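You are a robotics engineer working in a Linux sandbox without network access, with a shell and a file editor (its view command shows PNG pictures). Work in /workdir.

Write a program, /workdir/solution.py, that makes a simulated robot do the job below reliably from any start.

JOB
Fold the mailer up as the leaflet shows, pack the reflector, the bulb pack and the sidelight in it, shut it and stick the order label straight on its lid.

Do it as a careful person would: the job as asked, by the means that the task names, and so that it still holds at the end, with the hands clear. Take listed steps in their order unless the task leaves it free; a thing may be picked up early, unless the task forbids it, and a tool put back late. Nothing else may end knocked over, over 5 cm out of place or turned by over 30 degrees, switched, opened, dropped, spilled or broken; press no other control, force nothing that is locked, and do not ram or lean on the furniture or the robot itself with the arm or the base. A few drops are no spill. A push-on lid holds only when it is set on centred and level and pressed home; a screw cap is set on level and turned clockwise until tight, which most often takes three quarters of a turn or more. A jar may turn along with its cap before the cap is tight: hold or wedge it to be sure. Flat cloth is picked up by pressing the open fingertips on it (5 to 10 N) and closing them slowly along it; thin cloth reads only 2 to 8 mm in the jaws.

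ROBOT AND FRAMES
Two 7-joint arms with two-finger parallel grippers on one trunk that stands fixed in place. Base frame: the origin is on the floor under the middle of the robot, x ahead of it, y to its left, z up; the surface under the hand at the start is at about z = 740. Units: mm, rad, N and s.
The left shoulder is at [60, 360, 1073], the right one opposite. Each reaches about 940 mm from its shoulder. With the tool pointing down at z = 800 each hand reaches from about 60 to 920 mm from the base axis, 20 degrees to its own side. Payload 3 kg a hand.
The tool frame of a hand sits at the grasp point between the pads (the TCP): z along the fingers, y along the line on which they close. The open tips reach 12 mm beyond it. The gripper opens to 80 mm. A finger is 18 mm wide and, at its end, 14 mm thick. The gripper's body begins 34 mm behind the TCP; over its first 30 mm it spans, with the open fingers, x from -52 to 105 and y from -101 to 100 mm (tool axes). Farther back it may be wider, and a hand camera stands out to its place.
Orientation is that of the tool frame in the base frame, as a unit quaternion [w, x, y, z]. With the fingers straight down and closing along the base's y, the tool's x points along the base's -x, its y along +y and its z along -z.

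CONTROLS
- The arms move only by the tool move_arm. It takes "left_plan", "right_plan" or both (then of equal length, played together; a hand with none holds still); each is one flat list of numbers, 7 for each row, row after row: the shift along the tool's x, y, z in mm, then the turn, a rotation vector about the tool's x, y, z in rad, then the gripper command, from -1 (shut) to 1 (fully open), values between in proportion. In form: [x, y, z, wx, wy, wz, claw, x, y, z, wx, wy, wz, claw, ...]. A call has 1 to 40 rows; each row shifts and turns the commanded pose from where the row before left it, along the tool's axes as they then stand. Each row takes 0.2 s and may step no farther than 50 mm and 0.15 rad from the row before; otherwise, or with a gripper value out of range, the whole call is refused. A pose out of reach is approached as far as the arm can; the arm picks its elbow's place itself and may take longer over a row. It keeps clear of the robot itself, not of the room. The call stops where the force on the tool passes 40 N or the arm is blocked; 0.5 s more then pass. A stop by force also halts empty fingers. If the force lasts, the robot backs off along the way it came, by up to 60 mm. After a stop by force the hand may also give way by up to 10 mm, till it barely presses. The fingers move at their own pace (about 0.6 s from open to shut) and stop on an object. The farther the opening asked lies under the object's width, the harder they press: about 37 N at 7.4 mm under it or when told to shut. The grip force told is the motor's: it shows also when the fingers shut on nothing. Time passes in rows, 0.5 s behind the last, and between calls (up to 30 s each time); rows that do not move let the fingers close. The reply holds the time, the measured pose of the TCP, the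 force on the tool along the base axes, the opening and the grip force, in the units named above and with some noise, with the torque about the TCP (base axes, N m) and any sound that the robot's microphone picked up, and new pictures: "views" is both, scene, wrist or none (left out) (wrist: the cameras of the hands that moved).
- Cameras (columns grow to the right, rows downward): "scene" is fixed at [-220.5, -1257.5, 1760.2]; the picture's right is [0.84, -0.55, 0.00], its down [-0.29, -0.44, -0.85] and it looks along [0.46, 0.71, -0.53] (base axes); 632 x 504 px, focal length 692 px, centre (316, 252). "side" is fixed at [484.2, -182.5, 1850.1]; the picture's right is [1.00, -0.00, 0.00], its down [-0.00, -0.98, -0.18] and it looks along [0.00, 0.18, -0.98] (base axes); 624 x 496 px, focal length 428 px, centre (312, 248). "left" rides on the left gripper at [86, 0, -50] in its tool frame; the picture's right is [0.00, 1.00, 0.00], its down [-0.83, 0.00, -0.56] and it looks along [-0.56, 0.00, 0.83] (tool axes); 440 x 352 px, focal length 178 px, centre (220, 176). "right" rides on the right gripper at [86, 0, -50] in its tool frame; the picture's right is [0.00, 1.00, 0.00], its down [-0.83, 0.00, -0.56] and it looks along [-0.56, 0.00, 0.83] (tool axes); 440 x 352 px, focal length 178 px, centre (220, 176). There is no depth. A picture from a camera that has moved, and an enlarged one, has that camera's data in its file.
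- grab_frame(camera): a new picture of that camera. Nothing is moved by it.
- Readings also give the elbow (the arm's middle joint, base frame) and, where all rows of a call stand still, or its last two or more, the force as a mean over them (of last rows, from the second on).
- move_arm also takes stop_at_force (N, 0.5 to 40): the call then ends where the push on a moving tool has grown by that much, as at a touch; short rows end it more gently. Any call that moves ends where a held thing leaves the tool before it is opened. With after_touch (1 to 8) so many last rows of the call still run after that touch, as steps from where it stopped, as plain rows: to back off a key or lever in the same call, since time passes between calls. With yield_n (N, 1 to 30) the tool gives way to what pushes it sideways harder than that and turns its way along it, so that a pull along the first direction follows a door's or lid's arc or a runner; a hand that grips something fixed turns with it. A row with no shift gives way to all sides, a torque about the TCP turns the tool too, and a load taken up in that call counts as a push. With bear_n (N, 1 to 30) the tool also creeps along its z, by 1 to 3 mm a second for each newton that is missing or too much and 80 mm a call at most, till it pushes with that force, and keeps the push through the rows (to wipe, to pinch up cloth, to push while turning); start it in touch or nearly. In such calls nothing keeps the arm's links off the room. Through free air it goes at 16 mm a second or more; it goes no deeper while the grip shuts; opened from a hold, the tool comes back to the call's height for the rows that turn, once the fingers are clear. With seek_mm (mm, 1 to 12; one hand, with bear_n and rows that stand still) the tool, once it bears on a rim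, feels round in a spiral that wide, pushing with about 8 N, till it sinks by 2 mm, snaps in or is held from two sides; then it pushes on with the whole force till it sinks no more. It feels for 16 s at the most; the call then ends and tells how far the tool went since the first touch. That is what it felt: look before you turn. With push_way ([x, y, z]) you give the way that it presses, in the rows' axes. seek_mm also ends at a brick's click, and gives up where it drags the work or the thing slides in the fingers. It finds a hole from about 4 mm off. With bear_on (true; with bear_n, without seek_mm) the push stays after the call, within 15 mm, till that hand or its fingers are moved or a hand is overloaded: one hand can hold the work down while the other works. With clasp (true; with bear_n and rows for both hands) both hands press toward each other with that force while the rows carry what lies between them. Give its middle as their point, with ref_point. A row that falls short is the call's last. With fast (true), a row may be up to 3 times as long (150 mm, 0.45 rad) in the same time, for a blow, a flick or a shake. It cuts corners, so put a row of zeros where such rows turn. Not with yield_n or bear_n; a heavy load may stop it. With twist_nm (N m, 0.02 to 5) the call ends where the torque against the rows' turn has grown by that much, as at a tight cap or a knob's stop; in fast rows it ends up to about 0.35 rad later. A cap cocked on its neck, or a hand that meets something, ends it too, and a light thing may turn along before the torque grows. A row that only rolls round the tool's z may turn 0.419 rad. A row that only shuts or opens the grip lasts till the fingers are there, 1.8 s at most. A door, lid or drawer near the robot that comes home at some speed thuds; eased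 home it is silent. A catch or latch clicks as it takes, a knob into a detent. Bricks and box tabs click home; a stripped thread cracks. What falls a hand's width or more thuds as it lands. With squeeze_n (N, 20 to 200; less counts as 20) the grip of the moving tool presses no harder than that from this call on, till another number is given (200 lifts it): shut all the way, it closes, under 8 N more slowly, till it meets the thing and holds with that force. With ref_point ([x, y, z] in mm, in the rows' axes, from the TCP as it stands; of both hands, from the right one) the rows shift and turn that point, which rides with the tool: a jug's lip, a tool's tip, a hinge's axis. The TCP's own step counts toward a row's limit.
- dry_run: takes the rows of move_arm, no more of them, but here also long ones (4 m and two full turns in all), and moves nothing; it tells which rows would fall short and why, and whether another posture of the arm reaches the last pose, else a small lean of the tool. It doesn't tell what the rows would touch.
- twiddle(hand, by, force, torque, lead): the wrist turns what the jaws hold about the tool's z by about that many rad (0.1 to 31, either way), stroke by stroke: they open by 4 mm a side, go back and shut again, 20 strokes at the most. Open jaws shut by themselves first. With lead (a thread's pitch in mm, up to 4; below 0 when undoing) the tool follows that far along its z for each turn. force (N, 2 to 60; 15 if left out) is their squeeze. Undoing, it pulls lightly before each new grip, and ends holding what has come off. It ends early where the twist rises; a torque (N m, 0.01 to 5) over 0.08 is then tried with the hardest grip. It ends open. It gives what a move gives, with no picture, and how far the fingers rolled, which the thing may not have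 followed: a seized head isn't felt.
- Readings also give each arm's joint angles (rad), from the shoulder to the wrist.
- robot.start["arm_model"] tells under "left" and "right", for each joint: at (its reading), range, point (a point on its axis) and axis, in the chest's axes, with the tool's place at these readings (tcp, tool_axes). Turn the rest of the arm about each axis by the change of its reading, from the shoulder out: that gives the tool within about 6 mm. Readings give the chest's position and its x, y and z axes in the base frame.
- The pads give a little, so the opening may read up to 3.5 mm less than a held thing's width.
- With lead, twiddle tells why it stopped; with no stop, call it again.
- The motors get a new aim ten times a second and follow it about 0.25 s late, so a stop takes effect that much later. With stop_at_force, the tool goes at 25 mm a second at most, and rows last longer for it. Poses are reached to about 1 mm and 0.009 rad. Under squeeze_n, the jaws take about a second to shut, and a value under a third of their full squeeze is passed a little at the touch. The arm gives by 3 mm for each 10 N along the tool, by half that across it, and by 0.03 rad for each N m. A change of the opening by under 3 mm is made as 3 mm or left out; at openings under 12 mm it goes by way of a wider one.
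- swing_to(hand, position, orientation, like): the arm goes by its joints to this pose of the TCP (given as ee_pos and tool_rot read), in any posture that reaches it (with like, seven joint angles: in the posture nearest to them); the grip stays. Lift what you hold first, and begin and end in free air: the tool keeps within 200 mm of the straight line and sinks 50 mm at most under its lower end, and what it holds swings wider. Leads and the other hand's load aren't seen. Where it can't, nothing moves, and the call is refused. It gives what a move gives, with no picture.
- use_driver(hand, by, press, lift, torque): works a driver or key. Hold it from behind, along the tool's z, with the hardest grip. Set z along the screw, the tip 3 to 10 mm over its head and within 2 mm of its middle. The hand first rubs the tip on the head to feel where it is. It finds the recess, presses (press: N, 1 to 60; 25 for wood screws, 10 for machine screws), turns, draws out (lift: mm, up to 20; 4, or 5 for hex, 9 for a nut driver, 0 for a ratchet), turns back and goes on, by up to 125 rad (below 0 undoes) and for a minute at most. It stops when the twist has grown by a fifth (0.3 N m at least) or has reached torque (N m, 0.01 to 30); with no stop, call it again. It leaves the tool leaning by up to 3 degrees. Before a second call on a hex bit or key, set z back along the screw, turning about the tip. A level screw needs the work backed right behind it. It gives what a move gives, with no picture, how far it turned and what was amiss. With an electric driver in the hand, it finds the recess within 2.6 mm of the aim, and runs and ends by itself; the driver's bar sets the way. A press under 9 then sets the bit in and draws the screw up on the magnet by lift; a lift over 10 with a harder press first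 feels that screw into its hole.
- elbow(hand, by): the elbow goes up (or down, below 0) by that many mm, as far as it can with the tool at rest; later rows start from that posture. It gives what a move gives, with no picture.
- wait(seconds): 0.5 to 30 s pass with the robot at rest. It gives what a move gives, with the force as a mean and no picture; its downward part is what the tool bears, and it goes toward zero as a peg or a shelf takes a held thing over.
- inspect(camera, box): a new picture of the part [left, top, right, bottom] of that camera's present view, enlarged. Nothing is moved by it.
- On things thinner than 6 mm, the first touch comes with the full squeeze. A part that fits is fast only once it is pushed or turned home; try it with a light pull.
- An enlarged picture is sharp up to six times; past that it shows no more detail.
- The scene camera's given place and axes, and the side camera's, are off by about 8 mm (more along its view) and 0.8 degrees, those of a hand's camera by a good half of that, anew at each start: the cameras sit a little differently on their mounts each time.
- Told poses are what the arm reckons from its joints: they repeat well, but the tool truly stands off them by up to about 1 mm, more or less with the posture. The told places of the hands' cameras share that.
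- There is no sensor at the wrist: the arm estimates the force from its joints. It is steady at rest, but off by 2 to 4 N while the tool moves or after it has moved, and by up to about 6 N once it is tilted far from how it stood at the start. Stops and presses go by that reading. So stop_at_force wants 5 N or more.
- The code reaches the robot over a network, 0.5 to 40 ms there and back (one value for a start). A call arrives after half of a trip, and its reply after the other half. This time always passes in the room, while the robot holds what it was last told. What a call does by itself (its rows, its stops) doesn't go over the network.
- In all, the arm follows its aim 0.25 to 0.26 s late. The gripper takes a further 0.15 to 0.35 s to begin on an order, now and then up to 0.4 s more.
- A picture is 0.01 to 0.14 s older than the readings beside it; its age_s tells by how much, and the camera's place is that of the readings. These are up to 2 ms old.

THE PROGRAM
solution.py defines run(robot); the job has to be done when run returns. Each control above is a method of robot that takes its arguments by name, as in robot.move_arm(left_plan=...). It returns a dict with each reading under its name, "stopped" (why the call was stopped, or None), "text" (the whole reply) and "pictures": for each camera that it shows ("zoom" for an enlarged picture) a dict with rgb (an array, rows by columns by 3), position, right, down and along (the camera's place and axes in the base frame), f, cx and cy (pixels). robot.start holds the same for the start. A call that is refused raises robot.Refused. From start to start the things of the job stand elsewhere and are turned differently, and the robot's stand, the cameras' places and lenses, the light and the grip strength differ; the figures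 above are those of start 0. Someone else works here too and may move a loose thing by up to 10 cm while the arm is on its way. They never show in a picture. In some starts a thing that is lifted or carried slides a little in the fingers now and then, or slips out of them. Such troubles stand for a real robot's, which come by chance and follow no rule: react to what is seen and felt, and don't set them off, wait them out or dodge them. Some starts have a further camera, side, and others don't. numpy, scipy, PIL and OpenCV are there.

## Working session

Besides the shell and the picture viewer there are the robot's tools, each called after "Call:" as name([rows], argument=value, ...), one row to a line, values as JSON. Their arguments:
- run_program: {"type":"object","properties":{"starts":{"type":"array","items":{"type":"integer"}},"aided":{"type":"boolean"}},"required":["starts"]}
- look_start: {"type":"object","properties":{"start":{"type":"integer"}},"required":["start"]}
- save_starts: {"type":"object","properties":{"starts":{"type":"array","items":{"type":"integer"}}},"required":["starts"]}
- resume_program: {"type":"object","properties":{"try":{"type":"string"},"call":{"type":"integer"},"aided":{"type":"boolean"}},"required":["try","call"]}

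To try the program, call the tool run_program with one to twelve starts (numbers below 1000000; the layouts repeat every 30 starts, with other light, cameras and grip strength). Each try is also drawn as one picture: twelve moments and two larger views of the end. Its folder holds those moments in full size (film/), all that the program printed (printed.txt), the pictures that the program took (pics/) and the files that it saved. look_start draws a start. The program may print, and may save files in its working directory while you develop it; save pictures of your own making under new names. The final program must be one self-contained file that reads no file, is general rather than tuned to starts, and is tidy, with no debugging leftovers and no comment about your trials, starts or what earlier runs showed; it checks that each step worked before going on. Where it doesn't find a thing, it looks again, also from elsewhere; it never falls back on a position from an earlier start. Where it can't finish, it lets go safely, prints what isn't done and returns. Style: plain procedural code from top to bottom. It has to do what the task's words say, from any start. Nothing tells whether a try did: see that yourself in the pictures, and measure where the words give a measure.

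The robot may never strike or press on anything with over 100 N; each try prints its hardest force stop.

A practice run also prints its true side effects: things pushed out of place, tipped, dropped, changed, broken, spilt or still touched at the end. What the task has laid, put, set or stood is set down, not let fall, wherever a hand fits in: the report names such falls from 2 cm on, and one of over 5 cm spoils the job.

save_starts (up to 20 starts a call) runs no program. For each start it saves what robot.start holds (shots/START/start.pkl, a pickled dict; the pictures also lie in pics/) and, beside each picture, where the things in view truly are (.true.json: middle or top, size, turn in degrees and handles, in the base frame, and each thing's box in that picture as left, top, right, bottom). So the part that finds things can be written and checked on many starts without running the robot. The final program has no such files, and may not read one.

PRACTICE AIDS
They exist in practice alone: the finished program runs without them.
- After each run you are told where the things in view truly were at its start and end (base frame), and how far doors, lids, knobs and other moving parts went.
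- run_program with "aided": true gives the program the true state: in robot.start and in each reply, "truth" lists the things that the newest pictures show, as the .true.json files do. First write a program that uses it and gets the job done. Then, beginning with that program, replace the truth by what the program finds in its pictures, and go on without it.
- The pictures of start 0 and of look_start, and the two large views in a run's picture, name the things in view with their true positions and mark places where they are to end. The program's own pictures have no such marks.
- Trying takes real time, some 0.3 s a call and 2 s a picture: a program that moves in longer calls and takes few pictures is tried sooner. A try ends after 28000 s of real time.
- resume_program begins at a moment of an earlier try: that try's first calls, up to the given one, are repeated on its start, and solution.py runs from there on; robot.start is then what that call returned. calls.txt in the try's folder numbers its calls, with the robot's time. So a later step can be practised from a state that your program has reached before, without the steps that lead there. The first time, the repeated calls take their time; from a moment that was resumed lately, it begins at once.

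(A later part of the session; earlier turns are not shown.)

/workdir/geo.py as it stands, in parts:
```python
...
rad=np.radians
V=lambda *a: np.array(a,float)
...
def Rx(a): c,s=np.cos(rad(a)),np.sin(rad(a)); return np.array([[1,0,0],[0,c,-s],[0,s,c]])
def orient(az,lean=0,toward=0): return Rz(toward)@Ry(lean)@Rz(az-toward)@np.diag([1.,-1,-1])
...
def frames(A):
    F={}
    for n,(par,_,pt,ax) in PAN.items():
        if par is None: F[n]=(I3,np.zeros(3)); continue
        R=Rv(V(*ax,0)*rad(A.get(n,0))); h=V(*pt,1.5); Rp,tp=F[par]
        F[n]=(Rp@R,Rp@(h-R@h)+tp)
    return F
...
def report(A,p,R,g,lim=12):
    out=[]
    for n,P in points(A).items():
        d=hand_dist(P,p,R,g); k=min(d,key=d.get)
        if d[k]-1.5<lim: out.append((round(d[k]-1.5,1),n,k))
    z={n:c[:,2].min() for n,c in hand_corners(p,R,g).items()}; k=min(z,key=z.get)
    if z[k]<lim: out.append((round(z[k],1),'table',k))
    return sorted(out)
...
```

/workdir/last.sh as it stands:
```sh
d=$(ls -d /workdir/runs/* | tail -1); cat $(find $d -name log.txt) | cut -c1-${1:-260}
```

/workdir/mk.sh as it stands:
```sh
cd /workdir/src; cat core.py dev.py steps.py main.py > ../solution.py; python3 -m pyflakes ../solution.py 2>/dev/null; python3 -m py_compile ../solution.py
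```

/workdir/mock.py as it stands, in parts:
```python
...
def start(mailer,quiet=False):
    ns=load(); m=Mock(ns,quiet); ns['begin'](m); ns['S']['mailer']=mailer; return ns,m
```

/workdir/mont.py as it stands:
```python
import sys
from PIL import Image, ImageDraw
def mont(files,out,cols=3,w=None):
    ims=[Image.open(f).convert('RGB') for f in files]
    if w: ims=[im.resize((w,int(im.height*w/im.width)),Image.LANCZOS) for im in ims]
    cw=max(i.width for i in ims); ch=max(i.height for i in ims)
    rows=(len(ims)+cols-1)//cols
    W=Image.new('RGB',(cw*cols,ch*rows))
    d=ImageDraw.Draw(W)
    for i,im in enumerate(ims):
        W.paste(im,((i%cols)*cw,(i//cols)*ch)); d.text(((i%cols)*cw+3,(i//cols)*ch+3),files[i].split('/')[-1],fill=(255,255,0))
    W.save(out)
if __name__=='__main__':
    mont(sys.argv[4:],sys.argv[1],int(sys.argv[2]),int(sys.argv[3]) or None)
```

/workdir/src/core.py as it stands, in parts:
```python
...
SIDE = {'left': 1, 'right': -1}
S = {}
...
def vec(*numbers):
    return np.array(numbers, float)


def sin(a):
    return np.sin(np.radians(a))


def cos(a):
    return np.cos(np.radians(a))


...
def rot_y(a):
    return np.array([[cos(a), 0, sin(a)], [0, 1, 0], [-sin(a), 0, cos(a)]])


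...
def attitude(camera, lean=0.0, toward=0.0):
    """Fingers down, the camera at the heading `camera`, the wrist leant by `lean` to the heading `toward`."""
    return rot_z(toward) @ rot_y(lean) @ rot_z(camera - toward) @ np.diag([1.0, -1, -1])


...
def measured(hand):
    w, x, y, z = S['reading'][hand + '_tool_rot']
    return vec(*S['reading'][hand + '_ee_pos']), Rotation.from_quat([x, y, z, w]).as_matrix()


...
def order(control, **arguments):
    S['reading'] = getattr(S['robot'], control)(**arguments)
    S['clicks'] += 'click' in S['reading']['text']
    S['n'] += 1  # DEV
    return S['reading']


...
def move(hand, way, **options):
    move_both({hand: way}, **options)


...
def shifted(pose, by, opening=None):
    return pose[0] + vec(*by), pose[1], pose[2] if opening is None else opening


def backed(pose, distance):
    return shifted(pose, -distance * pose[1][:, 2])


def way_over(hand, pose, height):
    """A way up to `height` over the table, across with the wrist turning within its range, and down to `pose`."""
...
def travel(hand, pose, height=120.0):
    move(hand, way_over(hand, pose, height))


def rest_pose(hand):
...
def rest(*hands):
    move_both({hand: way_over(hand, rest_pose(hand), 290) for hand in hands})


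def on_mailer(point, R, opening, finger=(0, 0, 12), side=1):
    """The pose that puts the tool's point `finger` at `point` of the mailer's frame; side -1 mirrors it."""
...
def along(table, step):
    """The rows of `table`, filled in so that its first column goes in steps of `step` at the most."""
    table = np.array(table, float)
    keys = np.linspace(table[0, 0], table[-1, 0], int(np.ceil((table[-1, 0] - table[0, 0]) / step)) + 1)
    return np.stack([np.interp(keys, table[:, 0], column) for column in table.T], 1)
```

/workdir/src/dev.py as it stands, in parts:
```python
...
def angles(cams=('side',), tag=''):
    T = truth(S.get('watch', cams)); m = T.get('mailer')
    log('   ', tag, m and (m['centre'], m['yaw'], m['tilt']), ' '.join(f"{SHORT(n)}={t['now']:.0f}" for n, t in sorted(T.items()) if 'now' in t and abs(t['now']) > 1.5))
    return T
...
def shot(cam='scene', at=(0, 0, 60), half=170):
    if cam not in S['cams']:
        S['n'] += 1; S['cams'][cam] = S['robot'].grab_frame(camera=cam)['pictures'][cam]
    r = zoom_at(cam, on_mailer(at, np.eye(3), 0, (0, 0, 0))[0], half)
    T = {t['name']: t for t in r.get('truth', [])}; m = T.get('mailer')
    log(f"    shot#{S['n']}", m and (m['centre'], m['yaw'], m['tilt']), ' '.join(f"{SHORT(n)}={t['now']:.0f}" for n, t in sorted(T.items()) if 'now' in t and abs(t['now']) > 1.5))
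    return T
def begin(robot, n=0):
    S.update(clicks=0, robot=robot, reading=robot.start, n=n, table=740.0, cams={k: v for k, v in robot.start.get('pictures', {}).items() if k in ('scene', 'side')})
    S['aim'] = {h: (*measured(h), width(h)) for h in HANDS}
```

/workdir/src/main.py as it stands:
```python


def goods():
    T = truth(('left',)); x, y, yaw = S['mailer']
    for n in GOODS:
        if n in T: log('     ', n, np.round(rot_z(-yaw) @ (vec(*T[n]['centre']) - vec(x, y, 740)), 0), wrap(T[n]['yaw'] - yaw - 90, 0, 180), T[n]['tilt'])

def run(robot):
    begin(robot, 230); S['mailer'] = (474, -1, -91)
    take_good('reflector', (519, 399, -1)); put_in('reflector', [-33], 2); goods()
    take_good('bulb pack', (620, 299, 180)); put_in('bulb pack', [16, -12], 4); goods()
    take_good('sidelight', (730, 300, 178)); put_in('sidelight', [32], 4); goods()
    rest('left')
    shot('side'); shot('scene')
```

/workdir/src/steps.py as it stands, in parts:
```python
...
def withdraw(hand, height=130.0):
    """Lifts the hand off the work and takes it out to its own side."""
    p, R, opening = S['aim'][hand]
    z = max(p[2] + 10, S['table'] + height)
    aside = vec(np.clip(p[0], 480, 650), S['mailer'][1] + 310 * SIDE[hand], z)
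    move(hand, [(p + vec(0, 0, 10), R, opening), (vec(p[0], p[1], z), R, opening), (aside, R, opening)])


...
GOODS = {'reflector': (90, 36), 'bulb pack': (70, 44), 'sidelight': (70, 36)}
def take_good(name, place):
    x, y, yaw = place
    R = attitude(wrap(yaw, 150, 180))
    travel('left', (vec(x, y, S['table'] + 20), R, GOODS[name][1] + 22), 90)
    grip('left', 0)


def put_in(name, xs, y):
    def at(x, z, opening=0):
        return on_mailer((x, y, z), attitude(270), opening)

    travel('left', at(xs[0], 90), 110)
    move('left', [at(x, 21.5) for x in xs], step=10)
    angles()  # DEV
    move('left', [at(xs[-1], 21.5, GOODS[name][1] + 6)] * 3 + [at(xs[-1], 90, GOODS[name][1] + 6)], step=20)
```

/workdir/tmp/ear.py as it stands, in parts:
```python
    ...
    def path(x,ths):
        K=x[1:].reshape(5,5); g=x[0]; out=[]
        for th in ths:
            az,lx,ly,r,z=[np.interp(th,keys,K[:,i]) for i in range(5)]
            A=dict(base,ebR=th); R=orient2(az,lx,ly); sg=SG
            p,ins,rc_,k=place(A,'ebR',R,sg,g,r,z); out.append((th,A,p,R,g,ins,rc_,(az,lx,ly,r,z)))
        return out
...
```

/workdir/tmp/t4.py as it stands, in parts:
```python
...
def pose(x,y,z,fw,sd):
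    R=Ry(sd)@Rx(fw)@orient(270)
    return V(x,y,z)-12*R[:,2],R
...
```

```bash
cd /workdir && python3 - <<'EOF'
s=open('src/steps.py').read()
s=s[:s.index("def put_in(name")]
s+='''def put_in(name, x, y, z, lean):
    def at(z, share=1.0, opening=0):
        return on_mailer((x, y - 6, z), rot_y(lean * share) @ attitude(270), opening)

    opening = GOODS[name][1] + 5
    travel('left', shifted(at(90), (-30, 0, 0)), 110)
    move('left', [at(88), at(z)], step=12)
    angles()  # DEV
    move('left', [at(z, 1, opening)] * 3 + [at(90, 1, opening)], step=20)


def from_side(hand, point, opening, finger):
    return on_mailer(point, attitude(180, 77, 0), opening, finger, -SIDE[hand])


def hold_box(hand):
    """Presses the fingertips on the top of the side wall."""
    touch = from_side(hand, (86, -10, 66), 44, (-9, 0, 12))
    travel(hand, shifted(touch, (0, 35 * SIDE[hand], 12)), 130)
    move(hand, [shifted(touch, (0, 0, 5))], step=12)
    move(hand, [shifted(touch, (0, 0, -2.5))], step=2.5)


def let_go_box(hand):
    p, R, opening = S['aim'][hand]
    move(hand, [(p + vec(0, 0, 8), R, opening), (p + vec(0, 70 * SIDE[hand], 30), R, opening)], step=20)


def lean_lid_back(hand):
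    def at(y, z):
        return on_mailer((20, y, z), attitude(270, 20, 270), 0, (-9, 0, 12), -SIDE[hand])

    travel(hand, at(10, 150), 170)
    move(hand, [at(50 + 90 * sin(a), 63 + 90 * cos(a)) for a in range(-12, 21, 4)])
    angles()  # DEV
    order('wait', seconds=5)
    move(hand, [at(50, 153), at(10, 150)], step=10)
    angles()  # DEV


def fold_wing(hand):
    def at(a, r, opening):
        corner = opening / 2 + 13.5 * (a < 90)
        point = (77.2 + r * cos(a) + 1.5 * sin(a), 54 - r * sin(a) + 1.5 * cos(a), 98)
        R = attitude(180, 77, 0)
        return from_side(hand, point, opening, (0, corner * np.sign(R[:, 1] @ vec(0, -1, 0)), 12))

    out = along([(-25, 36, 40), (85, 36, 40)], 10)
    back = along([(95, 24, 40), (115, 30, 34), (135, 32, 26), (155, 32, 16.5)], 5)
    first = at(*out[0])
    travel(hand, shifted(first, (0, 50 * SIDE[hand], 10)), 130)
    move(hand, [at(*row) for row in out], step=20)
    angles()  # DEV
    move(hand, [at(*row) for row in back])
    angles()  # DEV
    order('wait', seconds=8)
    move(hand, [at(*row[:2], row[2] + 6) for row in back[::-2]] + [backed(at(*back[0][:2], 46), 50)], step=15)
    angles()  # DEV
'''
open('src/steps.py','w').write(s)
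EOF
cat > tmp/t5.py <<'EOF'
import sys; sys.path.insert(0,'/workdir')
import mock
ns,m=mock.start((474,-1,-91)); globals().update(ns)
hold_box('right'); lean_lid_back('left'); let_go_box('right'); rest('right')
take_good('reflector', (519, 399, -1)); put_in('reflector',-45,3,13,17)
take_good('bulb pack', (620, 299, 180)); put_in('bulb pack',-2,3,21.5,0)
take_good('sidelight', (730, 300, 178)); put_in('sidelight',43,3,28,-15)
withdraw('left'); hold_box('right'); fold_wing('left'); hold_box('left'); let_go_box('right'); fold_wing('right')
EOF
python3 tmp/t5.py
```

```text
  hold_box         r n19 t4 table(49, 'black') hands 999 arms 557 wrist 52 joint(23, 4) err 0
  hold_box         r n3 t5 table(42, 'black') hands 999 arms 544 wrist 45 joint(34, 4) err 0
  hold_box         r n3 t6 table(34, 'black') hands 999 arms 545 wrist 37 joint(35, 4) err 0
  lean_lid_back    l n12 t9 table(99, '') hands 41 arms 150 wrist 192 joint(20, 4) err 0
  lean_lid_back    l n9 t12 table(99, '') hands 40 arms 149 wrist 190 joint(38, 4) err 0
  lean_lid_back    l n9 t19 table(99, '') hands 40 arms 149 wrist 191 joint(35, 4) err 0
  let_go_box       r n5 t20 table(42, 'black') hands 40 arms 145 wrist 45 joint(32, 4) err 0
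  rest             r n23 t26 table(99, '') hands 72 arms 170 wrist 104 joint(24, 4) err 0
  take_good        l n13 t29 table(54, 'b1') hands 999 arms 325 wrist 60 joint(22, 4) err 0
  take_good        l n1 t29 table(54, 'b1') hands 999 arms 635 wrist 60 joint(31, 4) err 0
  put_in           l n12 t32 table(99, '') hands 999 arms 330 wrist 105 joint(26, 4) err 0
  put_in           l n10 t35 table(28, 'b1') hands 999 arms 333 wrist 60 joint(46, 4) err 0
  put_in           l n7 t37 table(28, 'b1') hands 999 arms 333 wrist 60 joint(49, 4) err 0
  take_good        l n11 t39 table(54, 'b1') hands 999 arms 333 wrist 60 joint(43, 4) err 0
  take_good        l n1 t40 table(54, 'b1') hands 999 arms 602 wrist 60 joint(51, 4) err 0
  put_in           l n12 t43 table(99, '') hands 999 arms 322 wrist 105 joint(38, 4) err 0
  put_in           l n9 t45 table(68, 'b1') hands 999 arms 324 wrist 74 joint(42, 4) err 0
  put_in           l n7 t47 table(68, 'b1') hands 999 arms 324 wrist 74 joint(45, 4) err 0
  take_good        l n13 t50 table(54, 'b1') hands 999 arms 324 wrist 60 joint(45, 4) err 0
  take_good        l n1 t51 table(54, 'b1') hands 999 arms 608 wrist 60 joint(51, 2) err 0
  put_in           l n14 t54 table(99, '') hands 208 arms 311 wrist 105 joint(40, 4) err 0
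  put_in           l n8 t56 table(47, 'b1') hands 212 arms 314 wrist 76 joint(42, 4) err 0
  put_in           l n7 t58 table(47, 'b1') hands 211 arms 313 wrist 76 joint(46, 4) err 0
  withdraw         l n10 t61 table(99, '') hands 201 arms 302 wrist 148 joint(23, 4) err 0
  hold_box         r n19 t65 table(49, 'black') hands 999 arms 454 wrist 52 joint(23, 4) err 0
  hold_box         r n3 t66 table(42, 'black') hands 320 arms 428 wrist 45 joint(34, 4) err 0
  hold_box         r n3 t67 table(34, 'black') hands 321 arms 429 wrist 37 joint(35, 4) err 0
  fold_wing        l n18 t71 table(70, 'black') hands 246 arms 361 wrist 73 joint(22, 4) err 0
  fold_wing        l n14 t75 table(60, 'black') hands 164 arms 275 wrist 63 joint(46, 4) err 0
  fold_wing        l n13 t78 table(60, 'black') hands 131 arms 242 wrist 63 joint(45, 4) err 0
  fold_wing        l n11 t88 table(60, 'black') hands 131 arms 242 wrist 63 joint(44, 4) err 0
  hold_box         l n4 t90 table(49, 'black') hands 199 arms 306 wrist 52 joint(32, 4) err 0
  hold_box         l n3 t91 table(42, 'black') hands 164 arms 271 wrist 45 joint(35, 4) err 0
  hold_box         l n3 t92 table(34, 'black') hands 164 arms 271 wrist 37 joint(37, 4) err 0
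  let_go_box       r n5 t93 table(42, 'black') hands 164 arms 271 wrist 45 joint(32, 4) err 0
  fold_wing        r n5 t95 table(70, 'black') hands 240 arms 345 wrist 73 joint(30, 4) err 0
  fold_wing        r n14 t98 table(60, 'black') hands 164 arms 275 wrist 63 joint(44, 4) err 0
  fold_wing        r n13 t101 table(60, 'black') hands 131 arms 242 wrist 63 joint(43, 4) err 0
  fold_wing        r n11 t112 table(60, 'black') hands 131 arms 242 wrist 63 joint(42, 4) err 0
```

```bash
cd /workdir && python3 - <<'EOF'
s=open('src/steps.py').read()
a=s.index("def lean_lid_back"); b=s.index("def fold_wing")
s=s[:a]+'''def lean_lid_back(hand):
    def at(y, z):
        return on_mailer((15, y, z), attitude(0, 25, 0), 0, side=-SIDE[hand])

    travel(hand, at(-35, 225), 240)
    move(hand, [at(-35, 192), at(20, 196), at(62, 196)], step=10)
    angles()  # DEV
    order('wait', seconds=5)
    move(hand, [at(0, 196), at(-10, 240)], step=15)
    angles()  # DEV


'''+s[b:]
s=s.replace("travel('left', (vec(x, y, S['table'] + 20), R,","travel('left', (vec(x, y, S['table'] + 20) + 8 * R[:, 0], R,").replace("(x, y - 6, z)","(x, y - 8, z)")
open('src/steps.py','w').write(s)
m=open('src/main.py').read()
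m=m[:m.index('def run')]+'''def run(robot):
    begin(robot, 230); S['mailer'] = (474, -1, -91); S['watch'] = ('side', 'left')
    hold_box('right'); lean_lid_back('left'); let_go_box('right'); rest('right')
    take_good('reflector', (519, 399, -1)); put_in('reflector', -45, 2, 14, 17); goods()
    take_good('bulb pack', (620, 299, 180)); put_in('bulb pack', -2, 4, 21.5, 0); goods()
    take_good('sidelight', (730, 300, 178)); put_in('sidelight', 43, 4, 28, -15); goods()
    withdraw('left')
    shot('side'); shot('scene')
'''
open('src/main.py','w').write(m)
EOF
sh mk.sh
```

```text
(no output)
```

Call:
resume_program(try="036_start14", call=230, aided=true)

```text
start 14: the program crashed; ended at 474 s after 36 calls; force stops 0; side effects: sp mailer left dust is still touched; sidelight was let fall 4 cm into its place; picture: runs/039_start14/film.png
truly, at the start (base frame, mm): mailer middle [422.0, -136.0, 741.0], turned 14.0 degrees; reflector middle [491.0, 263.0, 748.0], turned -117.0 degrees; mailer inside top [421.0, -132.0, 743.0], turned 14.0 degrees; bulb pack middle [568.0, 80.0, 748.0], turned 176.0 degrees; sidelight middle [398.0, 197.0, 748.0], turned -158.0 degrees; order label middle [354.0, -568.0, 816.0], turned -75.0 degrees; mailer front wall middle [441.0, -216.0, 741.0], turned to 0.0 degrees (shut 90.0, open 0.0); mailer left front ear middle [337.0, -241.0, 741.0], turned to -0.0 degrees (shut 90.0, open 0.0); mailer right front ear middle [545.0, -190.0, 741.0], turned to -0.0 degrees (shut 90.0, open 0.0); mailer left outer wall middle [305.0, -165.0, 741.0], turned to -0.0 degrees (shut 90.0, open 0.0); label feeder middle [406.0, -554.0, 777.0], turned -75.0 degrees; mailer left wall top middle [271.0, -173.0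, 741.0], turned to -0.0 degrees (shut 90.0, open 0.0); mailer right outer wall middle [538.0, -108.0, 741.0], turned to -0.0 degrees (shut 90.0, open 0.0); mailer left inner wall middle [238.0, -181.0, 741.0], turned to -0.0 degrees (shut 90.0, open 0.0); mailer right wall top middle [572.0, -99.0, 741.0], turned to -0.0 degrees (shut 90.0, open 0.0); mailer back wall middle [402.0, -55.0, 741.0], turned to -0.0 degrees (shut 90.0, open 0.0)
truly, at the end (base frame, mm): mailer middle [366.0, -146.0, 762.0], turned -89.0 degrees; reflector middle [374.0, -103.0, 768.0], turned 0.0 degrees; mailer inside top [371.0, -146.0, 762.0], turned -89.0 degrees; bulb pack middle [479.0, -1.0, 748.0], turned 179.0 degrees; sidelight middle [477.0, -52.0, 748.0], turned 180.0 degrees; order label middle [354.0, -568.0, 816.0], turned -75.0 degrees; mailer left lid wing middle [421.0, -44.0, 848.0], turned to 9.2 degrees (shut 90.0, open 0.0); mailer left wall top middle [388.0, -60.0, 818.0], turned to 94.9 degrees (shut 90.0, open 0.0); mailer left outer wall middle [377.0, -57.0, 789.0], turned to 89.6 degrees (shut 90.0, open 0.0); mailer left inner wall middle [377.0, -64.0, 790.0], turned to 85.3 degrees (shut 90.0, open 0.0); mailer back wall middle [426.0, -145.0, 773.0], turned to 90.3 degrees (shut 90.0, open 0.0); mailer lid middle [426.0, -143.0, 851.0], turned to 33.7 degrees (shut 90.0, open 0.0); mailer tuck flap middle [400.0, -142.0, 923.0], turned to 19.4 degrees (shut 90.0, open 0.0); mailer front wall middle [329.0, -146.0, 810.0], turned to 89.5 degrees (shut 90.0, open 0.0); mailer right wall top middle [390.0, -230.0, 823.0], turned to 87.3 degrees (shut 90.0, open 0.0); mailer right inner wall middle [379.0, -227.0, 794.0], turned to 92.1 degrees (shut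 90.0, open 0.0)
truly, parts that move: mailer front wall turns from 90 (shut) to 0 (open) degrees: 0 at the start, 0 to 89.5 on the way, 89.5 at the end; mailer left front ear turns from 90 (shut) to 0 (open) degrees: -0 at the start, -0 to 89.4 on the way, 89.4 at the end; mailer right front ear turns from 90 (shut) to 0 (open) degrees: -0 at the start, -0 to 90 on the way, 89.5 at the end; mailer left outer wall turns from 90 (shut) to 0 (open) degrees: -0 at the start, -0 to 89.6 on the way, 89.6 at the end; mailer left wall top turns from 90 (shut) to 0 (open) degrees: -0 at the start, -0 to 96.1 on the way, 94.9 at the end; mailer right outer wall turns from 90 (shut) to 0 (open) degrees: -0 at the start, -0 to 89.6 on the way, 89.6 at the end; mailer left inner wall turns from 90 (shut) to 0 (open) degrees: -0 at the start, -0 to 89.3 on the way, 85.3 at the end; mailer right wall top turns from 90 (shut) to 0 (open) degrees: -0 at the start, -0 to 87.3 on the way, 87.3 at the end
Traceback (most recent call last):
  File "solution.py", line 506, in run
    take_good('sidelight', (730, 300, 178)); put_in('sidelight', 43, 4, 28, -15); goods()
                                             ~~~~~~^^^^^^^^^^^^^^^^^^^^^^^^^^^^^
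  File "solution.py", line 444, in put_in
    move('left', [at(z, 1, opening)] * 3 + [at(90, 1, opening)], step=20)
    ~~~~^^^^^^^^^^^^^^^^^^^^^^^^^^^^^^^^^^^^^^^^^^^^^^^^^^^^^^^^^^^^^^^^^
  File "solution.py", line 125, in move
    move_both({hand: way}, **options)
    ~~~~~~~~~^^^^^^^^^^^^^^^^^^^^^^^^
  File "solution.py", line 120, in move_both
    raise Trouble('the arm was stopped: ' + (stop or 'a pose is out of reach'))
<run_path>.Trouble: the arm was stopped: a pose is out of reach
```

```bash
cd /workdir && sh last.sh; ls $(ls -d runs/* | tail -1)/pics | grep png | tr '\n' ' '
```

```text
#231 t411 r p 119 -7 86 e -0.2 -2.0 0.7 F -2 -1 -1 w44 
#232 t412 r p 84 -9 78 e 0.3 -1.5 1.6 F -2 -1 -1 w44 
#233 t414 r p 85 -8 73 e -0.7 -2.1 -1.0 F -1 -1 7 w44 
#234 t417 l p -14 -34 227 e -1.3 -1.2 -2.4 F -1 -0 2 w0 
#235 t421 l p -14 63 198 e -0.8 -1.1 -1.6 F -1 -4 1 w0 
     ([474.0, 1.0, 741.0], -91.0, 0) bw=87 fw=89 liw=89 lwt=90 l=-12 rbe=90 riw=92 rwt=87 tf=13
#239 t429 l p -14 -9 242 e -0.8 -1.3 -2.3 F -1 0 -1 w0 
     ([474.0, 1.0, 741.0], -91.0, 0) bw=89 fw=90 lwt=90 l=-2 rbe=90 rfe=90 riw=92 rwt=87 tf=18
#242 t430 r p 155 -7 101 e -0.6 -1.8 1.1 F -2 -0 -0 w44 
#243 t436 r p 398 3 279 e 0.7 -0.2 -0.8 F -1 0 -0 w80 
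#244 t439 l p -399 31 8 e -1.8 -0.7 -0.1 F -2 0 -2 w58 
#245 t441 l p -399 30 9 e -1.6 -0.1 -0.7 F -2 -0 -0 w31 
#246 t444 l p -43 -34 92 e -1.6 -2.4 -1.7 F -0 -1 -1 w31 
#247 t446 l p -43 -4 16 e -2.0 -2.3 -1.9 F -1 -2 -0 w31 
     ([474.0, 1.0, 742.0], -91.0, 0) bw=89 fw=90 liw=89 low=90 lwt=90 l=-3 rbe=89 rfe=90 riw=92 row=90 rwt=87 tf=19
#250 t449 l p -43 -4 92 e -1.6 -2.0 -2.0 F -1 -1 -4 w41 
      reflector [-42.   3.  11.] 2.0 0
      bulb pack [-303.  141.    8.] 1.0 0
      sidelight [-305.  251.    8.] -1.0 0
#252 t452 l p -302 134 9 e -0.7 -1.3 -1.3 F -0 -0 0 w66 
#253 t453 l p -301 134 9 e -1.0 -1.2 -0.8 F -1 -0 0 w42 
#254 t456 l p 0 -32 93 e -1.5 -2.2 -2.7 F -1 -0 0 w42 
#255 t458 l p -0 -2 23 e -1.6 -2.1 -1.7 F -1 0 0 w42 
     ([373.0, -149.0, 741.0], -91.0, 0) bw=90 fw=90 liw=89 low=90 lwt=90 riw=92 tf=19
#258 t461 l p -1 -2 92 e -1.1 -1.8 -1.8 F -0 0 -2 w49 
      reflector [108. -94.  11.] 2.0 0
      bulb pack [-0.  5.  8.] 0.0 0
      sidelight [-305.  251.    8.] -1.0 0
#260 t464 l p -305 244 9 e -0.6 -1.7 -1.3 F -1 -0 -0 w58 
#261 t466 l p -305 244 8 e -0.5 -1.2 -0.4 F -0 -0 -1 w30 
#262 t469 l p 45 -33 92 e -1.7 -1.4 -2.3 F -1 -0 1 w30 
#263 t471 l p 45 -3 39 e -1.7 -1.7 -11.4 F -7 -1 24 w30 
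     ([370.0, -146.0, 766.0], -88.0, 26) bw=90 fw=90 liw=84 llw=10 low=89 lwt=96 l=44 riw=92 rwt=87 tf=19
#266 t474 l p 45 -3 45 e -1.7 -1.9 44.9 F -1 -0 3 w41  left hand out of reach, approached as far as the arm can: row 1 (row 1: the arm can't take that pose from this posture; short by 0.0 mm and 0.07 rad)
287_side.png 288_left.png 292_side.png 293_left.png 300_side.png 301_left.png 303_left.png 309_side.png 310_left.png 312_left.png 317_side.png 318_left.png 
```

```bash
cd /workdir && python3 - <<'EOF'
s=open('src/steps.py').read()
a=s.index("def put_in"); b=s.index("def from_side")
s=s[:a]+'''def put_in(name, x, y, z, lean):
    def at(x, y, z, lean=0.0, opening=0):
        return on_mailer((x, y - 8, z), rot_y(lean) @ attitude(270), opening)

    opening = GOODS[name][1] + 5
    travel('left', at(-250, -15, 32), 44)
    travel('left', at(x, -15, 90, lean), 102)
    move('left', [at(x, y, 88, lean), at(x, y, z, lean)], step=12)
    angles()  # DEV
    move('left', [at(x, y, z, lean, opening)] * 3 + [at(x, y, 90, lean, opening), at(x, -15, 92, lean, opening)], step=20)
    goods()  # DEV
    travel('left', at(-250, -15, 92, 0, 80), 104)


'''+s[b:]
open('src/steps.py','w').write(s)
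m=open('src/main.py').read()
m=m.replace("); goods()",")")
open('src/main.py','w').write(m)
c=open('src/core.py').read()
c=c.replace('''    move(hand, way_over(hand, pose, height))
''','''    move(hand, way_over(hand, pose, height))
    S['aim'][hand] = (*measured(hand), pose[2])
''')
open('src/core.py','w').write(c)
EOF
sh mk.sh
```

```text
(no output)
```

Call:
resume_program(try="036_start14", call=230, aided=true)

```text
start 14: the program ran to its end; ended at 485 s after 48 calls; force stops 0; side effects: none; picture: runs/040_start14/film.png
truly, at the start (base frame, mm): mailer middle [422.0, -136.0, 741.0], turned 14.0 degrees; reflector middle [491.0, 263.0, 748.0], turned -117.0 degrees; mailer inside top [421.0, -132.0, 743.0], turned 14.0 degrees; bulb pack middle [568.0, 80.0, 748.0], turned 176.0 degrees; sidelight middle [398.0, 197.0, 748.0], turned -158.0 degrees; order label middle [354.0, -568.0, 816.0], turned -75.0 degrees; mailer front wall middle [441.0, -216.0, 741.0], turned to 0.0 degrees (shut 90.0, open 0.0); mailer left front ear middle [337.0, -241.0, 741.0], turned to -0.0 degrees (shut 90.0, open 0.0); mailer right front ear middle [545.0, -190.0, 741.0], turned to -0.0 degrees (shut 90.0, open 0.0); mailer left outer wall middle [305.0, -165.0, 741.0], turned to -0.0 degrees (shut 90.0, open 0.0); label feeder middle [406.0, -554.0, 777.0], turned -75.0 degrees; mailer left wall top middle [271.0, -173.0, 741.0], turned to -0.0 degrees (shut 90.0, open 0.0); mailer right outer wall middle [538.0, -108.0, 741.0], turned to -0.0 degrees (shut 90.0, open 0.0); mailer left inner wall middle [238.0, -181.0, 741.0], turned to -0.0 degrees (shut 90.0, open 0.0); mailer right wall top middle [572.0, -99.0, 741.0], turned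 to -0.0 degrees (shut 90.0, open 0.0); mailer back wall middle [402.0, -55.0, 741.0], turned to -0.0 degrees (shut 90.0, open 0.0)
truly, at the end (base frame, mm): mailer middle [475.0, 1.0, 741.0], turned -91.0 degrees; reflector middle [478.0, 46.0, 751.0], turned -1.0 degrees; mailer inside top [479.0, 0.0, 743.0], turned -91.0 degrees; bulb pack middle [480.0, 5.0, 751.0], turned 179.0 degrees; sidelight middle [477.0, -45.0, 751.0], turned 178.0 degrees; order label middle [354.0, -568.0, 816.0], turned -75.0 degrees; mailer left lid wing middle [532.0, 99.0, 854.0], turned to 0.0 degrees (shut 90.0, open 0.0); mailer left wall top middle [477.0, 86.0, 805.0], turned to 90.4 degrees (shut 90.0, open 0.0); mailer left outer wall middle [477.0, 89.0, 773.0], turned to 89.6 degrees (shut 90.0, open 0.0); mailer left inner wall middle [477.0, 82.0, 774.0], turned to 88.9 degrees (shut 90.0, open 0.0); label feeder middle [406.0, -554.0, 777.0], turned -75.0 degrees; mailer lid middle [530.0, -1.0, 854.0], turned to -1.7 degrees (shut 90.0, open 0.0); mailer tuck flap middle [524.0, -1.0, 931.0], turned to 19.5 degrees (shut 90.0, open 0.0); mailer front wall middle [423.0, 2.0, 773.0], turned to 89.5 degrees (shut 90.0, open 0.0); mailer back wall middle [527.0, -1.0, 773.0], turned to 89.1 degrees (shut 90.0, open 0.0); mailer right lid wing middle [527.0, -101.0, 854.0], turned to 0.1 degrees (shut 90.0, open 0.0)
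truly, parts that move: mailer front wall turns from 90 (shut) to 0 (open) degrees: 0 at the start, 0 to 89.5 on the way, 89.5 at the end; mailer left front ear turns from 90 (shut) to 0 (open) degrees: -0 at the start, -0 to 89.4 on the way, 89.4 at the end; mailer right front ear turns from 90 (shut) to 0 (open) degrees: -0 at the start, -0 to 89.4 on the way, 89.4 at the end; mailer left outer wall turns from 90 (shut) to 0 (open) degrees: -0 at the start, -0 to 89.6 on the way, 89.6 at the end; mailer left wall top turns from 90 (shut) to 0 (open) degrees: -0 at the start, -0 to 90.5 on the way, 90.4 at the end; mailer right outer wall turns from 90 (shut) to 0 (open) degrees: -0 at the start, -0 to 89.6 on the way, 89.6 at the end; mailer left inner wall turns from 90 (shut) to 0 (open) degrees: -0 at the start, -0 to 88.9 on the way, 88.9 at the end; mailer right wall top turns from 90 (shut) to 0 (open) degrees: -0 at the start, -0 to 87.1 on the way, 87.1 at the end
```

```bash
cd /workdir && sh last.sh | tail -42; ls $(ls -d runs/* | tail -1)/pics | grep png | tr '\n' ' '
```

```text
#235 t421 l p -15 62 196 e 0.2 0.1 0.4 F -1 -4 0 w0 
     ([474.0, 0.0, 741.0], -91.0, 0) bw=87 fw=89 liw=89 lwt=90 l=-12 rbe=89 riw=92 rwt=87 tf=12
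#239 t429 l p -15 -10 240 e 0.1 -0.3 0.1 F -1 -0 -1 w0 
     ([474.0, 0.0, 741.0], -91.0, 0) bw=89 fw=89 lwt=90 l=-2 rbe=89 rfe=89 riw=92 rwt=87 tf=20
#242 t430 r p 154 -9 102 e -0.1 0.0 0.3 F -2 0 0 w44 
#243 t436 r p 399 2 279 e 0.1 1.4 -0.7 F -1 1 -0 w80 
#244 t439 l p -401 30 8 e 0.1 -0.1 0.0 F -1 0 -2 w58 
#245 t441 l p -401 29 7 e -0.1 0.7 0.8 F -1 1 -2 w34 
#246 t443 l p -249 -24 32 e -0.8 0.8 0.2 F -2 1 -1 w34 
#247 t445 l p -45 -23 89 e 0.0 -0.3 1.3 F -1 -1 -3 w31 
#248 t447 l p -45 -6 16 e 0.0 -0.3 -2.3 F -1 -1 3 w31 
     ([474.0, 0.0, 742.0], -91.0, 0) bw=89 fw=90 liw=89 low=90 lwt=90 l=-3 rbe=89 rfe=89 riw=92 row=90 rwt=87 tf=20
#251 t450 l p -45 -23 93 e 0.5 -0.5 -0.8 F -0 0 -1 w41 
      reflector [-47.   3.  11.] 0.0 0
      bulb pack [-303.  141.    8.] 1.0 0
      sidelight [-305.  251.    8.] -1.0 0
#253 t452 l p -250 -24 93 e 0.3 0.7 -0.6 F -1 -1 -1 w80 
#254 t454 l p -303 132 7 e 0.7 0.5 1.5 F -1 -1 -0 w66 
#255 t456 l p -303 132 7 e 0.2 -0.2 -0.2 F -1 -1 -1 w42 
#256 t458 l p -251 -23 32 e 0.5 0.1 0.3 F -0 1 0 w42 
#257 t460 l p -1 -24 91 e -0.5 0.5 -1.1 F -1 -1 -1 w42 
#258 t462 l p -2 -3 21 e 0.5 -1.3 0.1 F -1 -1 0 w42 
     ([474.0, 0.0, 743.0], -91.0, 2) bw=89 fw=90 liw=89 low=90 lwt=90 l=-2 riw=92 row=90 rwt=87
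#261 t465 l p -3 -22 92 e 1.0 -0.7 0.2 F 0 1 -1 w49 
      reflector [-47.   3.  11.] 0.0 0
      bulb pack [-2.  5. 11.] 0.0 0
      sidelight [-305.  251.    8.] -1.0 0
#263 t467 l p -251 -23 92 e 0.7 -0.0 -0.4 F 0 -0 -2 w80 
#264 t470 l p -303 243 7 e -2.1 -0.1 0.7 F 0 -1 0 w58 
#265 t471 l p -304 243 7 e 0.1 -0.2 0.0 F -0 -1 -0 w30 
#266 t474 l p -252 -23 33 e 1.6 -0.0 -0.8 F -0 0 -1 w30 
#267 t476 l p 43 -23 91 e -0.0 -0.4 -0.8 F -2 0 -1 w30 
#268 t478 l p 43 -4 28 e -0.1 -0.3 0.5 F -1 0 2 w30 
     ([474.0, 0.0, 742.0], -91.0, 1) bw=89 fw=90 liw=89 low=90 lwt=90 l=-4 riw=92 row=90 rwt=87 tf=21
#271 t481 l p 42 -22 92 e 0.6 -0.7 -0.0 F 0 -1 0 w41 
      reflector [-47.   3.  11.] 0.0 0
      bulb pack [-6.  6. 11.] 0.0 0
      sidelight [44.  4. 11.] -1.0 0
#273 t483 l p -251 -22 91 e 0.8 -0.9 0.6 F 1 1 -1 w80 
#274 t485 l p -309 0 119 e -1.5 0.2 -0.6 F -0 0 -1 w80 
    shot#276 ([475.0, 1.0, 741.0], -91.0, 0) bw=89 fw=90 liw=89 low=90 lwt=90 l=-2 tf=20
    shot#278 ([475.0, 1.0, 741.0], -91.0, 0) bw=89 fw=90 liw=89 low=90 lwt=90 l=-2 tf=20
287_side.png 288_left.png 292_side.png 293_left.png 301_side.png 302_left.png 305_left.png 312_side.png 313_left.png 315_left.png 323_side.png 324_left.png 326_left.png 329_side.png 330_zoom.png 331_scene.png 332_zoom.png 
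```

```bash
cd /workdir && tail -7 runs/040_start14/calls.txt | cut -c1-150; python3 mont.py tmp/a.png 2 560 runs/040_start14/pics/330_zoom.png runs/040_start14/pics/332_zoom.png runs/040_start14/pics/326_left.png runs/040_start14/pics/313_left.png
```

```text
272 480.7 s grab_frame
273 483.2 s move_arm
274 485.3 s move_arm
275 485.3 s grab_frame
276 485.3 s inspect
277 485.4 s grab_frame
278 485.4 s inspect
```

View /workdir/tmp/a.png

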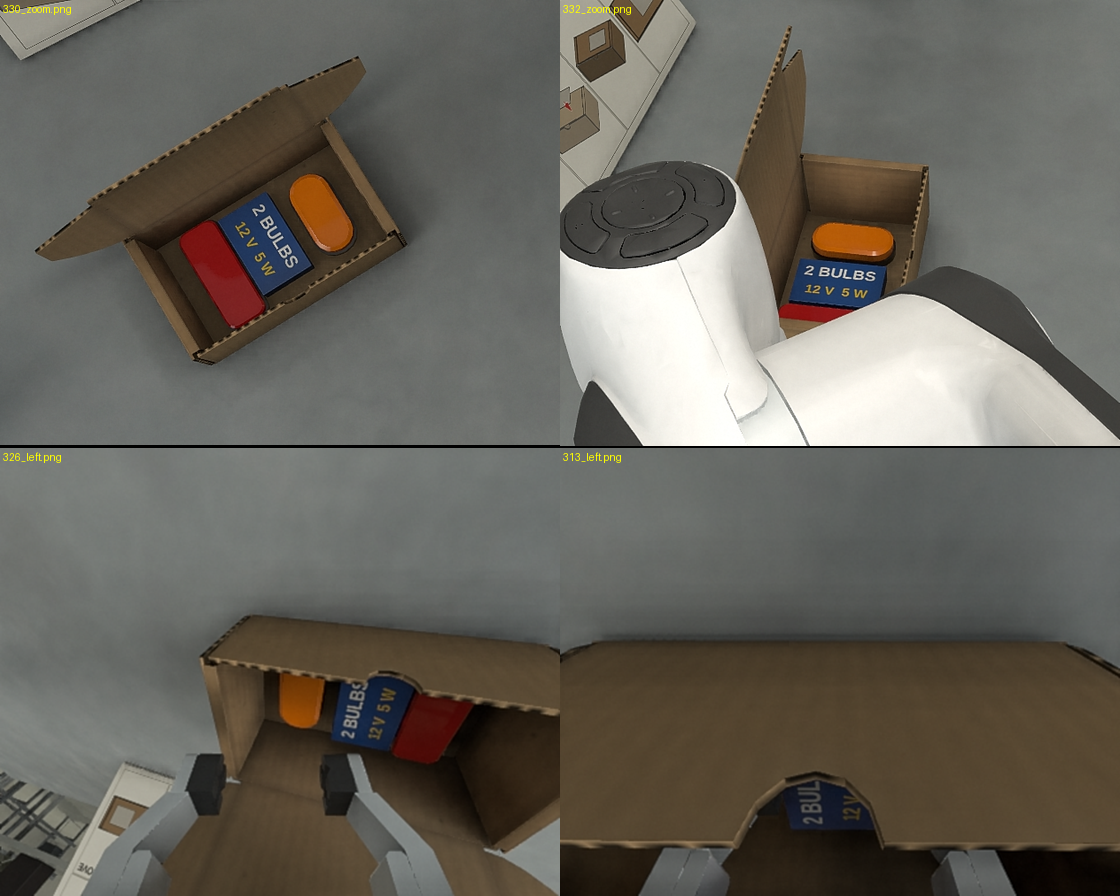

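```bash
cd /workdir && python3 - <<'EOF'
m=open('src/main.py').read()
m=m[:m.index('def run')]+'''def run(robot):
    begin(robot, 274); S['mailer'] = (474.5, 0.5, -91); S['watch'] = ('side', 'scene')
    hold_box('right'); fold_wing('left'); hold_box('left'); let_go_box('right'); fold_wing('right')
    shot('side'); shot('scene')
'''
open('src/main.py','w').write(m)
EOF
sh mk.sh
```

```text
(no output)
```

Call:
resume_program(try="040_start14", call=274, aided=true)

```text
start 14: the program ran to its end; ended at 541 s after 33 calls; force stops 0; side effects: sp mailer left dust is still touched; sp mailer left roll is still touched; picture: runs/041_start14/film.png
truly, at the start (base frame, mm): mailer middle [422.0, -136.0, 741.0], turned 14.0 degrees; reflector middle [491.0, 263.0, 748.0], turned -117.0 degrees; mailer inside top [421.0, -132.0, 743.0], turned 14.0 degrees; bulb pack middle [568.0, 80.0, 748.0], turned 176.0 degrees; sidelight middle [398.0, 197.0, 748.0], turned -158.0 degrees; order label middle [354.0, -568.0, 816.0], turned -75.0 degrees; mailer front wall middle [441.0, -216.0, 741.0], turned to 0.0 degrees (shut 90.0, open 0.0); mailer left front ear middle [337.0, -241.0, 741.0], turned to -0.0 degrees (shut 90.0, open 0.0); mailer right front ear middle [545.0, -190.0, 741.0], turned to -0.0 degrees (shut 90.0, open 0.0); mailer left outer wall middle [305.0, -165.0, 741.0], turned to -0.0 degrees (shut 90.0, open 0.0); label feeder middle [406.0, -554.0, 777.0], turned -75.0 degrees; mailer left wall top middle [271.0, -173.0, 741.0], turned to -0.0 degrees (shut 90.0, open 0.0); mailer right outer wall middle [538.0, -108.0, 741.0], turned to -0.0 degrees (shut 90.0, open 0.0); mailer left inner wall middle [238.0,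 -181.0, 741.0], turned to -0.0 degrees (shut 90.0, open 0.0); mailer right wall top middle [572.0, -99.0, 741.0], turned to -0.0 degrees (shut 90.0, open 0.0); mailer back wall middle [402.0, -55.0, 741.0], turned to -0.0 degrees (shut 90.0, open 0.0)
truly, at the end (base frame, mm): mailer middle [476.0, 4.0, 743.0], turned -90.0 degrees; reflector middle [479.0, 49.0, 751.0], turned 0.0 degrees; mailer inside top [480.0, 4.0, 744.0], turned -90.0 degrees; bulb pack middle [482.0, 9.0, 752.0], turned 179.0 degrees; sidelight middle [480.0, -41.0, 753.0], turned 179.0 degrees; order label middle [354.0, -568.0, 816.0], turned -75.0 degrees; mailer left wall top middle [477.0, 90.0, 804.0], turned to 90.5 degrees (shut 90.0, open 0.0); mailer left outer wall middle [477.0, 93.0, 773.0], turned to 89.5 degrees (shut 90.0, open 0.0); mailer left inner wall middle [477.0, 86.0, 774.0], turned to 88.8 degrees (shut 90.0, open 0.0); mailer left front ear middle [448.0, 90.0, 772.0], turned to 89.4 degrees (shut 90.0, open 0.0); mailer left lid wing middle [508.0, 80.0, 855.0], turned to 95.5 degrees (shut 90.0, open 0.0); mailer right lid wing middle [506.0, -72.0, 857.0], turned to 88.9 degrees (shut 90.0, open 0.0); mailer right wall top middle [476.0, -80.0, 807.0], turned to 87.4 degrees (shut 90.0, open 0.0); mailer right back ear middle [505.0, -81.0, 774.0], turned to 89.4 degrees (shut 90.0, open 0.0); mailer right outer wall middle [476.0, -84.0, 775.0], turned to 89.6 degrees (shut 90.0, open 0.0); mailer right inner wall middle [476.0, -77.0, 776.0], turned to 91.9 degrees (shut 90.0, open 0.0)
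truly, parts that move: mailer front wall turns from 90 (shut) to 0 (open) degrees: 0 at the start, 0 to 89.6 on the way, 89.6 at the end; mailer left front ear turns from 90 (shut) to 0 (open) degrees: -0 at the start, -0 to 89.5 on the way, 89.4 at the end; mailer right front ear turns from 90 (shut) to 0 (open) degrees: -0 at the start, -0 to -0 on the way, -0 at the end; mailer left outer wall turns from 90 (shut) to 0 (open) degrees: -0 at the start, -0 to 89.7 on the way, 89.5 at the end; mailer left wall top turns from 90 (shut) to 0 (open) degrees: -0 at the start, -0 to 90.5 on the way, 90.5 at the end; mailer right outer wall turns from 90 (shut) to 0 (open) degrees: -0 at the start, -0 to 90.4 on the way, 89.6 at the end; mailer left inner wall turns from 90 (shut) to 0 (open) degrees: -0 at the start, -0 to 89.4 on the way, 88.8 at the end; mailer right wall top turns from 90 (shut) to 0 (open) degrees: -0 at the start, -0 to 87.4 on the way, 87.4 at the end
```

```bash
cd /workdir && sh last.sh | tail -42; ls $(ls -d runs/* | tail -1)/pics | grep png | tr '\n' ' '
```

```text
#275 t490 r p 119 -9 86 e -0.3 -0.2 0.6 F -3 -1 -0 w44 
#276 t491 r p 84 -10 79 e 0.2 -0.1 0.8 F -2 -0 -1 w44 
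#277 t492 r p 85 -10 73 e -0.7 -0.2 -1.1 F -1 0 4 w44 
#278 t498 l p -160 102 108 e 0.7 1.2 -0.3 F 1 -3 4 w40 
#279 t501 l p -83 52 98 e 0.9 -0.4 -0.0 F -4 -1 3 w40 
     ([474.0, 2.0, 743.0], -90.0, 1) bw=91 lfe=89 liw=89 llw=87 low=90 lwt=90 l=3 riw=92 row=90 rwt=87
#282 t504 l p -49 47 98 e -0.3 0.5 -0.5 F -2 -4 4 w17 
     ([476.0, 2.0, 741.0], -91.0, 0) bw=90 liw=89 llw=157 low=90 lwt=90 riw=92 row=90 rwt=87
#286 t515 l p -126 53 110 e 0.2 0.0 -0.5 F 2 -3 1 w46 
     ([476.0, 2.0, 741.0], -91.0, 0) bw=89 fw=90 liw=89 llw=93 low=90 lwt=90 riw=92 row=90 rwt=87
#289 t517 l p -119 -11 87 e -0.3 0.3 -0.3 F -1 -5 4 w43 
#290 t518 l p -84 -10 79 e 0.4 0.2 0.8 F -3 -4 3 w43 
#291 t519 l p -84 -10 75 e -0.0 -0.1 -2.3 F -2 -4 9 w43 
#292 t521 r p 154 -9 102 e -0.2 0.4 0.1 F -3 -1 -0 w44 
#293 t522 r p 159 106 108 e 0.1 -0.7 -0.3 F -3 -1 0 w40 
#294 t526 r p 82 51 97 e -0.3 0.4 0.6 F 0 -0 1 w40 
     ([476.0, 2.0, 743.0], -91.0, 1) lfe=89 liw=89 llw=93 low=90 lwt=90 l=2 riw=92 rlw=81 row=90 rwt=87
#297 t529 r p 49 47 97 e 0.0 0.4 0.9 F -2 -0 -2 w17 
     ([476.0, 3.0, 745.0], -91.0, 2) lfe=90 liw=89 llw=97 low=90 lwt=90 riw=92 rlw=150 row=90 rwt=87
#301 t541 r p 125 52 109 e 0.4 0.8 0.5 F -3 -0 -1 w46 
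     ([476.0, 4.0, 742.0], -90.0, 1) fw=90 lfe=89 liw=89 llw=96 low=90 lwt=90 riw=92 rlw=89 row=90 rwt=87
    shot#305 ([476.0, 4.0, 742.0], -90.0, 1) fw=90 lfe=89 liw=89 llw=96 low=90 lwt=90 riw=92 rlw=89 row=90 rwt=87
    shot#307 ([476.0, 4.0, 743.0], -90.0, 1) lfe=89 liw=89 llw=96 low=90 lwt=90 rbe=89 riw=92 rlw=89 row=90 rwt=87
336_side.png 337_scene.png 339_side.png 340_scene.png 343_side.png 344_scene.png 351_side.png 352_scene.png 354_side.png 355_scene.png 358_side.png 359_scene.png 360_side.png 361_zoom.png 362_scene.png 363_zoom.png 
```

```bash
cd /workdir && cat > tmp/t6.py <<'EOF'
import sys; sys.path.insert(0,'/workdir')
from geo import *
sin=lambda a:np.sin(rad(a)); cos=lambda a:np.cos(rad(a))
def A(lid,flap,w=92): return dict(front=90,back=90,lid=lid,flap=flap,efR=90,efL=90,ebR=90,ebL=90,oR=90,oL=90,tR=90,tL=90,iR=90,iL=90,wR=w,wL=w)
F=frames(A(0,0)); print(F['flap'][0]@V(0,214.2,1.5)+F['flap'][1], F['lid'][0]@V(0,114.5,1.5)+F['lid'][1])
H=V(51.5,64.5)
for phi,psi,s,lam in [(0,88,70,0),(15,88,70,0),(30,88,68,0),(40,92,66,5),(46,104,66,12),(52,114,66,16),(56,113,66,16),(62,110,66,14),(66,106,66,10)]:
    d=V(-sin(phi),cos(phi)); n=V(cos(phi),sin(phi)); C=H+99.7*d; f=V(-sin(phi+psi),cos(phi+psi)); nf=V(cos(phi+psi),sin(phi+psi))
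    rear=H+s*d+1.5*n; u=V(-cos(lam),-sin(lam))
    g,r=np.linalg.solve(np.c_[u,-f],C+1.5*nf-rear)
    R=Rx(lam)@orient(0); gg=min(g,80) if r<56 and g>0 else 80
    p=V(12,*rear)-R@V(0,-gg/2,12)
    print(phi,psi,'g %.1f r %.1f'%(g,r),'front',np.round(rear+gg*u),'tip',np.round(C+56*f),report(A(phi,psi),p,R,gg,8))
EOF
python3 tmp/t6.py
```

```text
[  0.   51.5 164.2] [ 0.  51.5 64.5]
0 88 g -892.0 r -894.0 front [-27. 134.] tip [ -4. 166.] [(-0.0, 'flap', 'mid2m'), (-0.0, 'lid', 'mid2m')]
15 88 g 138.4 r 132.3 front [-45. 133.] tip [-29. 148.] [(0.5, 'lid', 'tipm'), (7.6, 'flap', 'mid2m')]
30 88 g 70.6 r 59.7 front [-61. 124.] tip [-48. 125.] [(1.8, 'lid', 'tipm')]
40 92 g 58.5 r 46.4 front [-48. 111.] tip [-54. 103.] [(0.6, 'flap', 'tipp'), (1.8, 'lid', 'tipm')]
46 104 g 46.5 r 37.8 front [-40. 102.] tip [-48.  85.] [(0.8, 'flap', 'tipp'), (1.8, 'lid', 'tipm')]
52 114 g 38.0 r 31.3 front [-36.  96.] tip [-41.  72.] [(1.8, 'lid', 'tipm'), (2.0, 'flap', 'tipp')]
56 113 g 37.2 r 28.7 front [-38.  92.] tip [-42.  65.] [(0.6, 'flap', 'tipp'), (1.8, 'lid', 'tipm')]
62 110 g 36.3 r 23.7 front [-41.  88.] tip [-44.  56.] [(1.6, 'lid', 'tipm'), (2.0, 'flap', 'tipp')]
66 106 g 36.1 r 19.0 front [-44.  86.] tip [-47.  50.] [(0.2, 'flap', 'tipp'), (1.4, 'lid', 'tipm')]
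```

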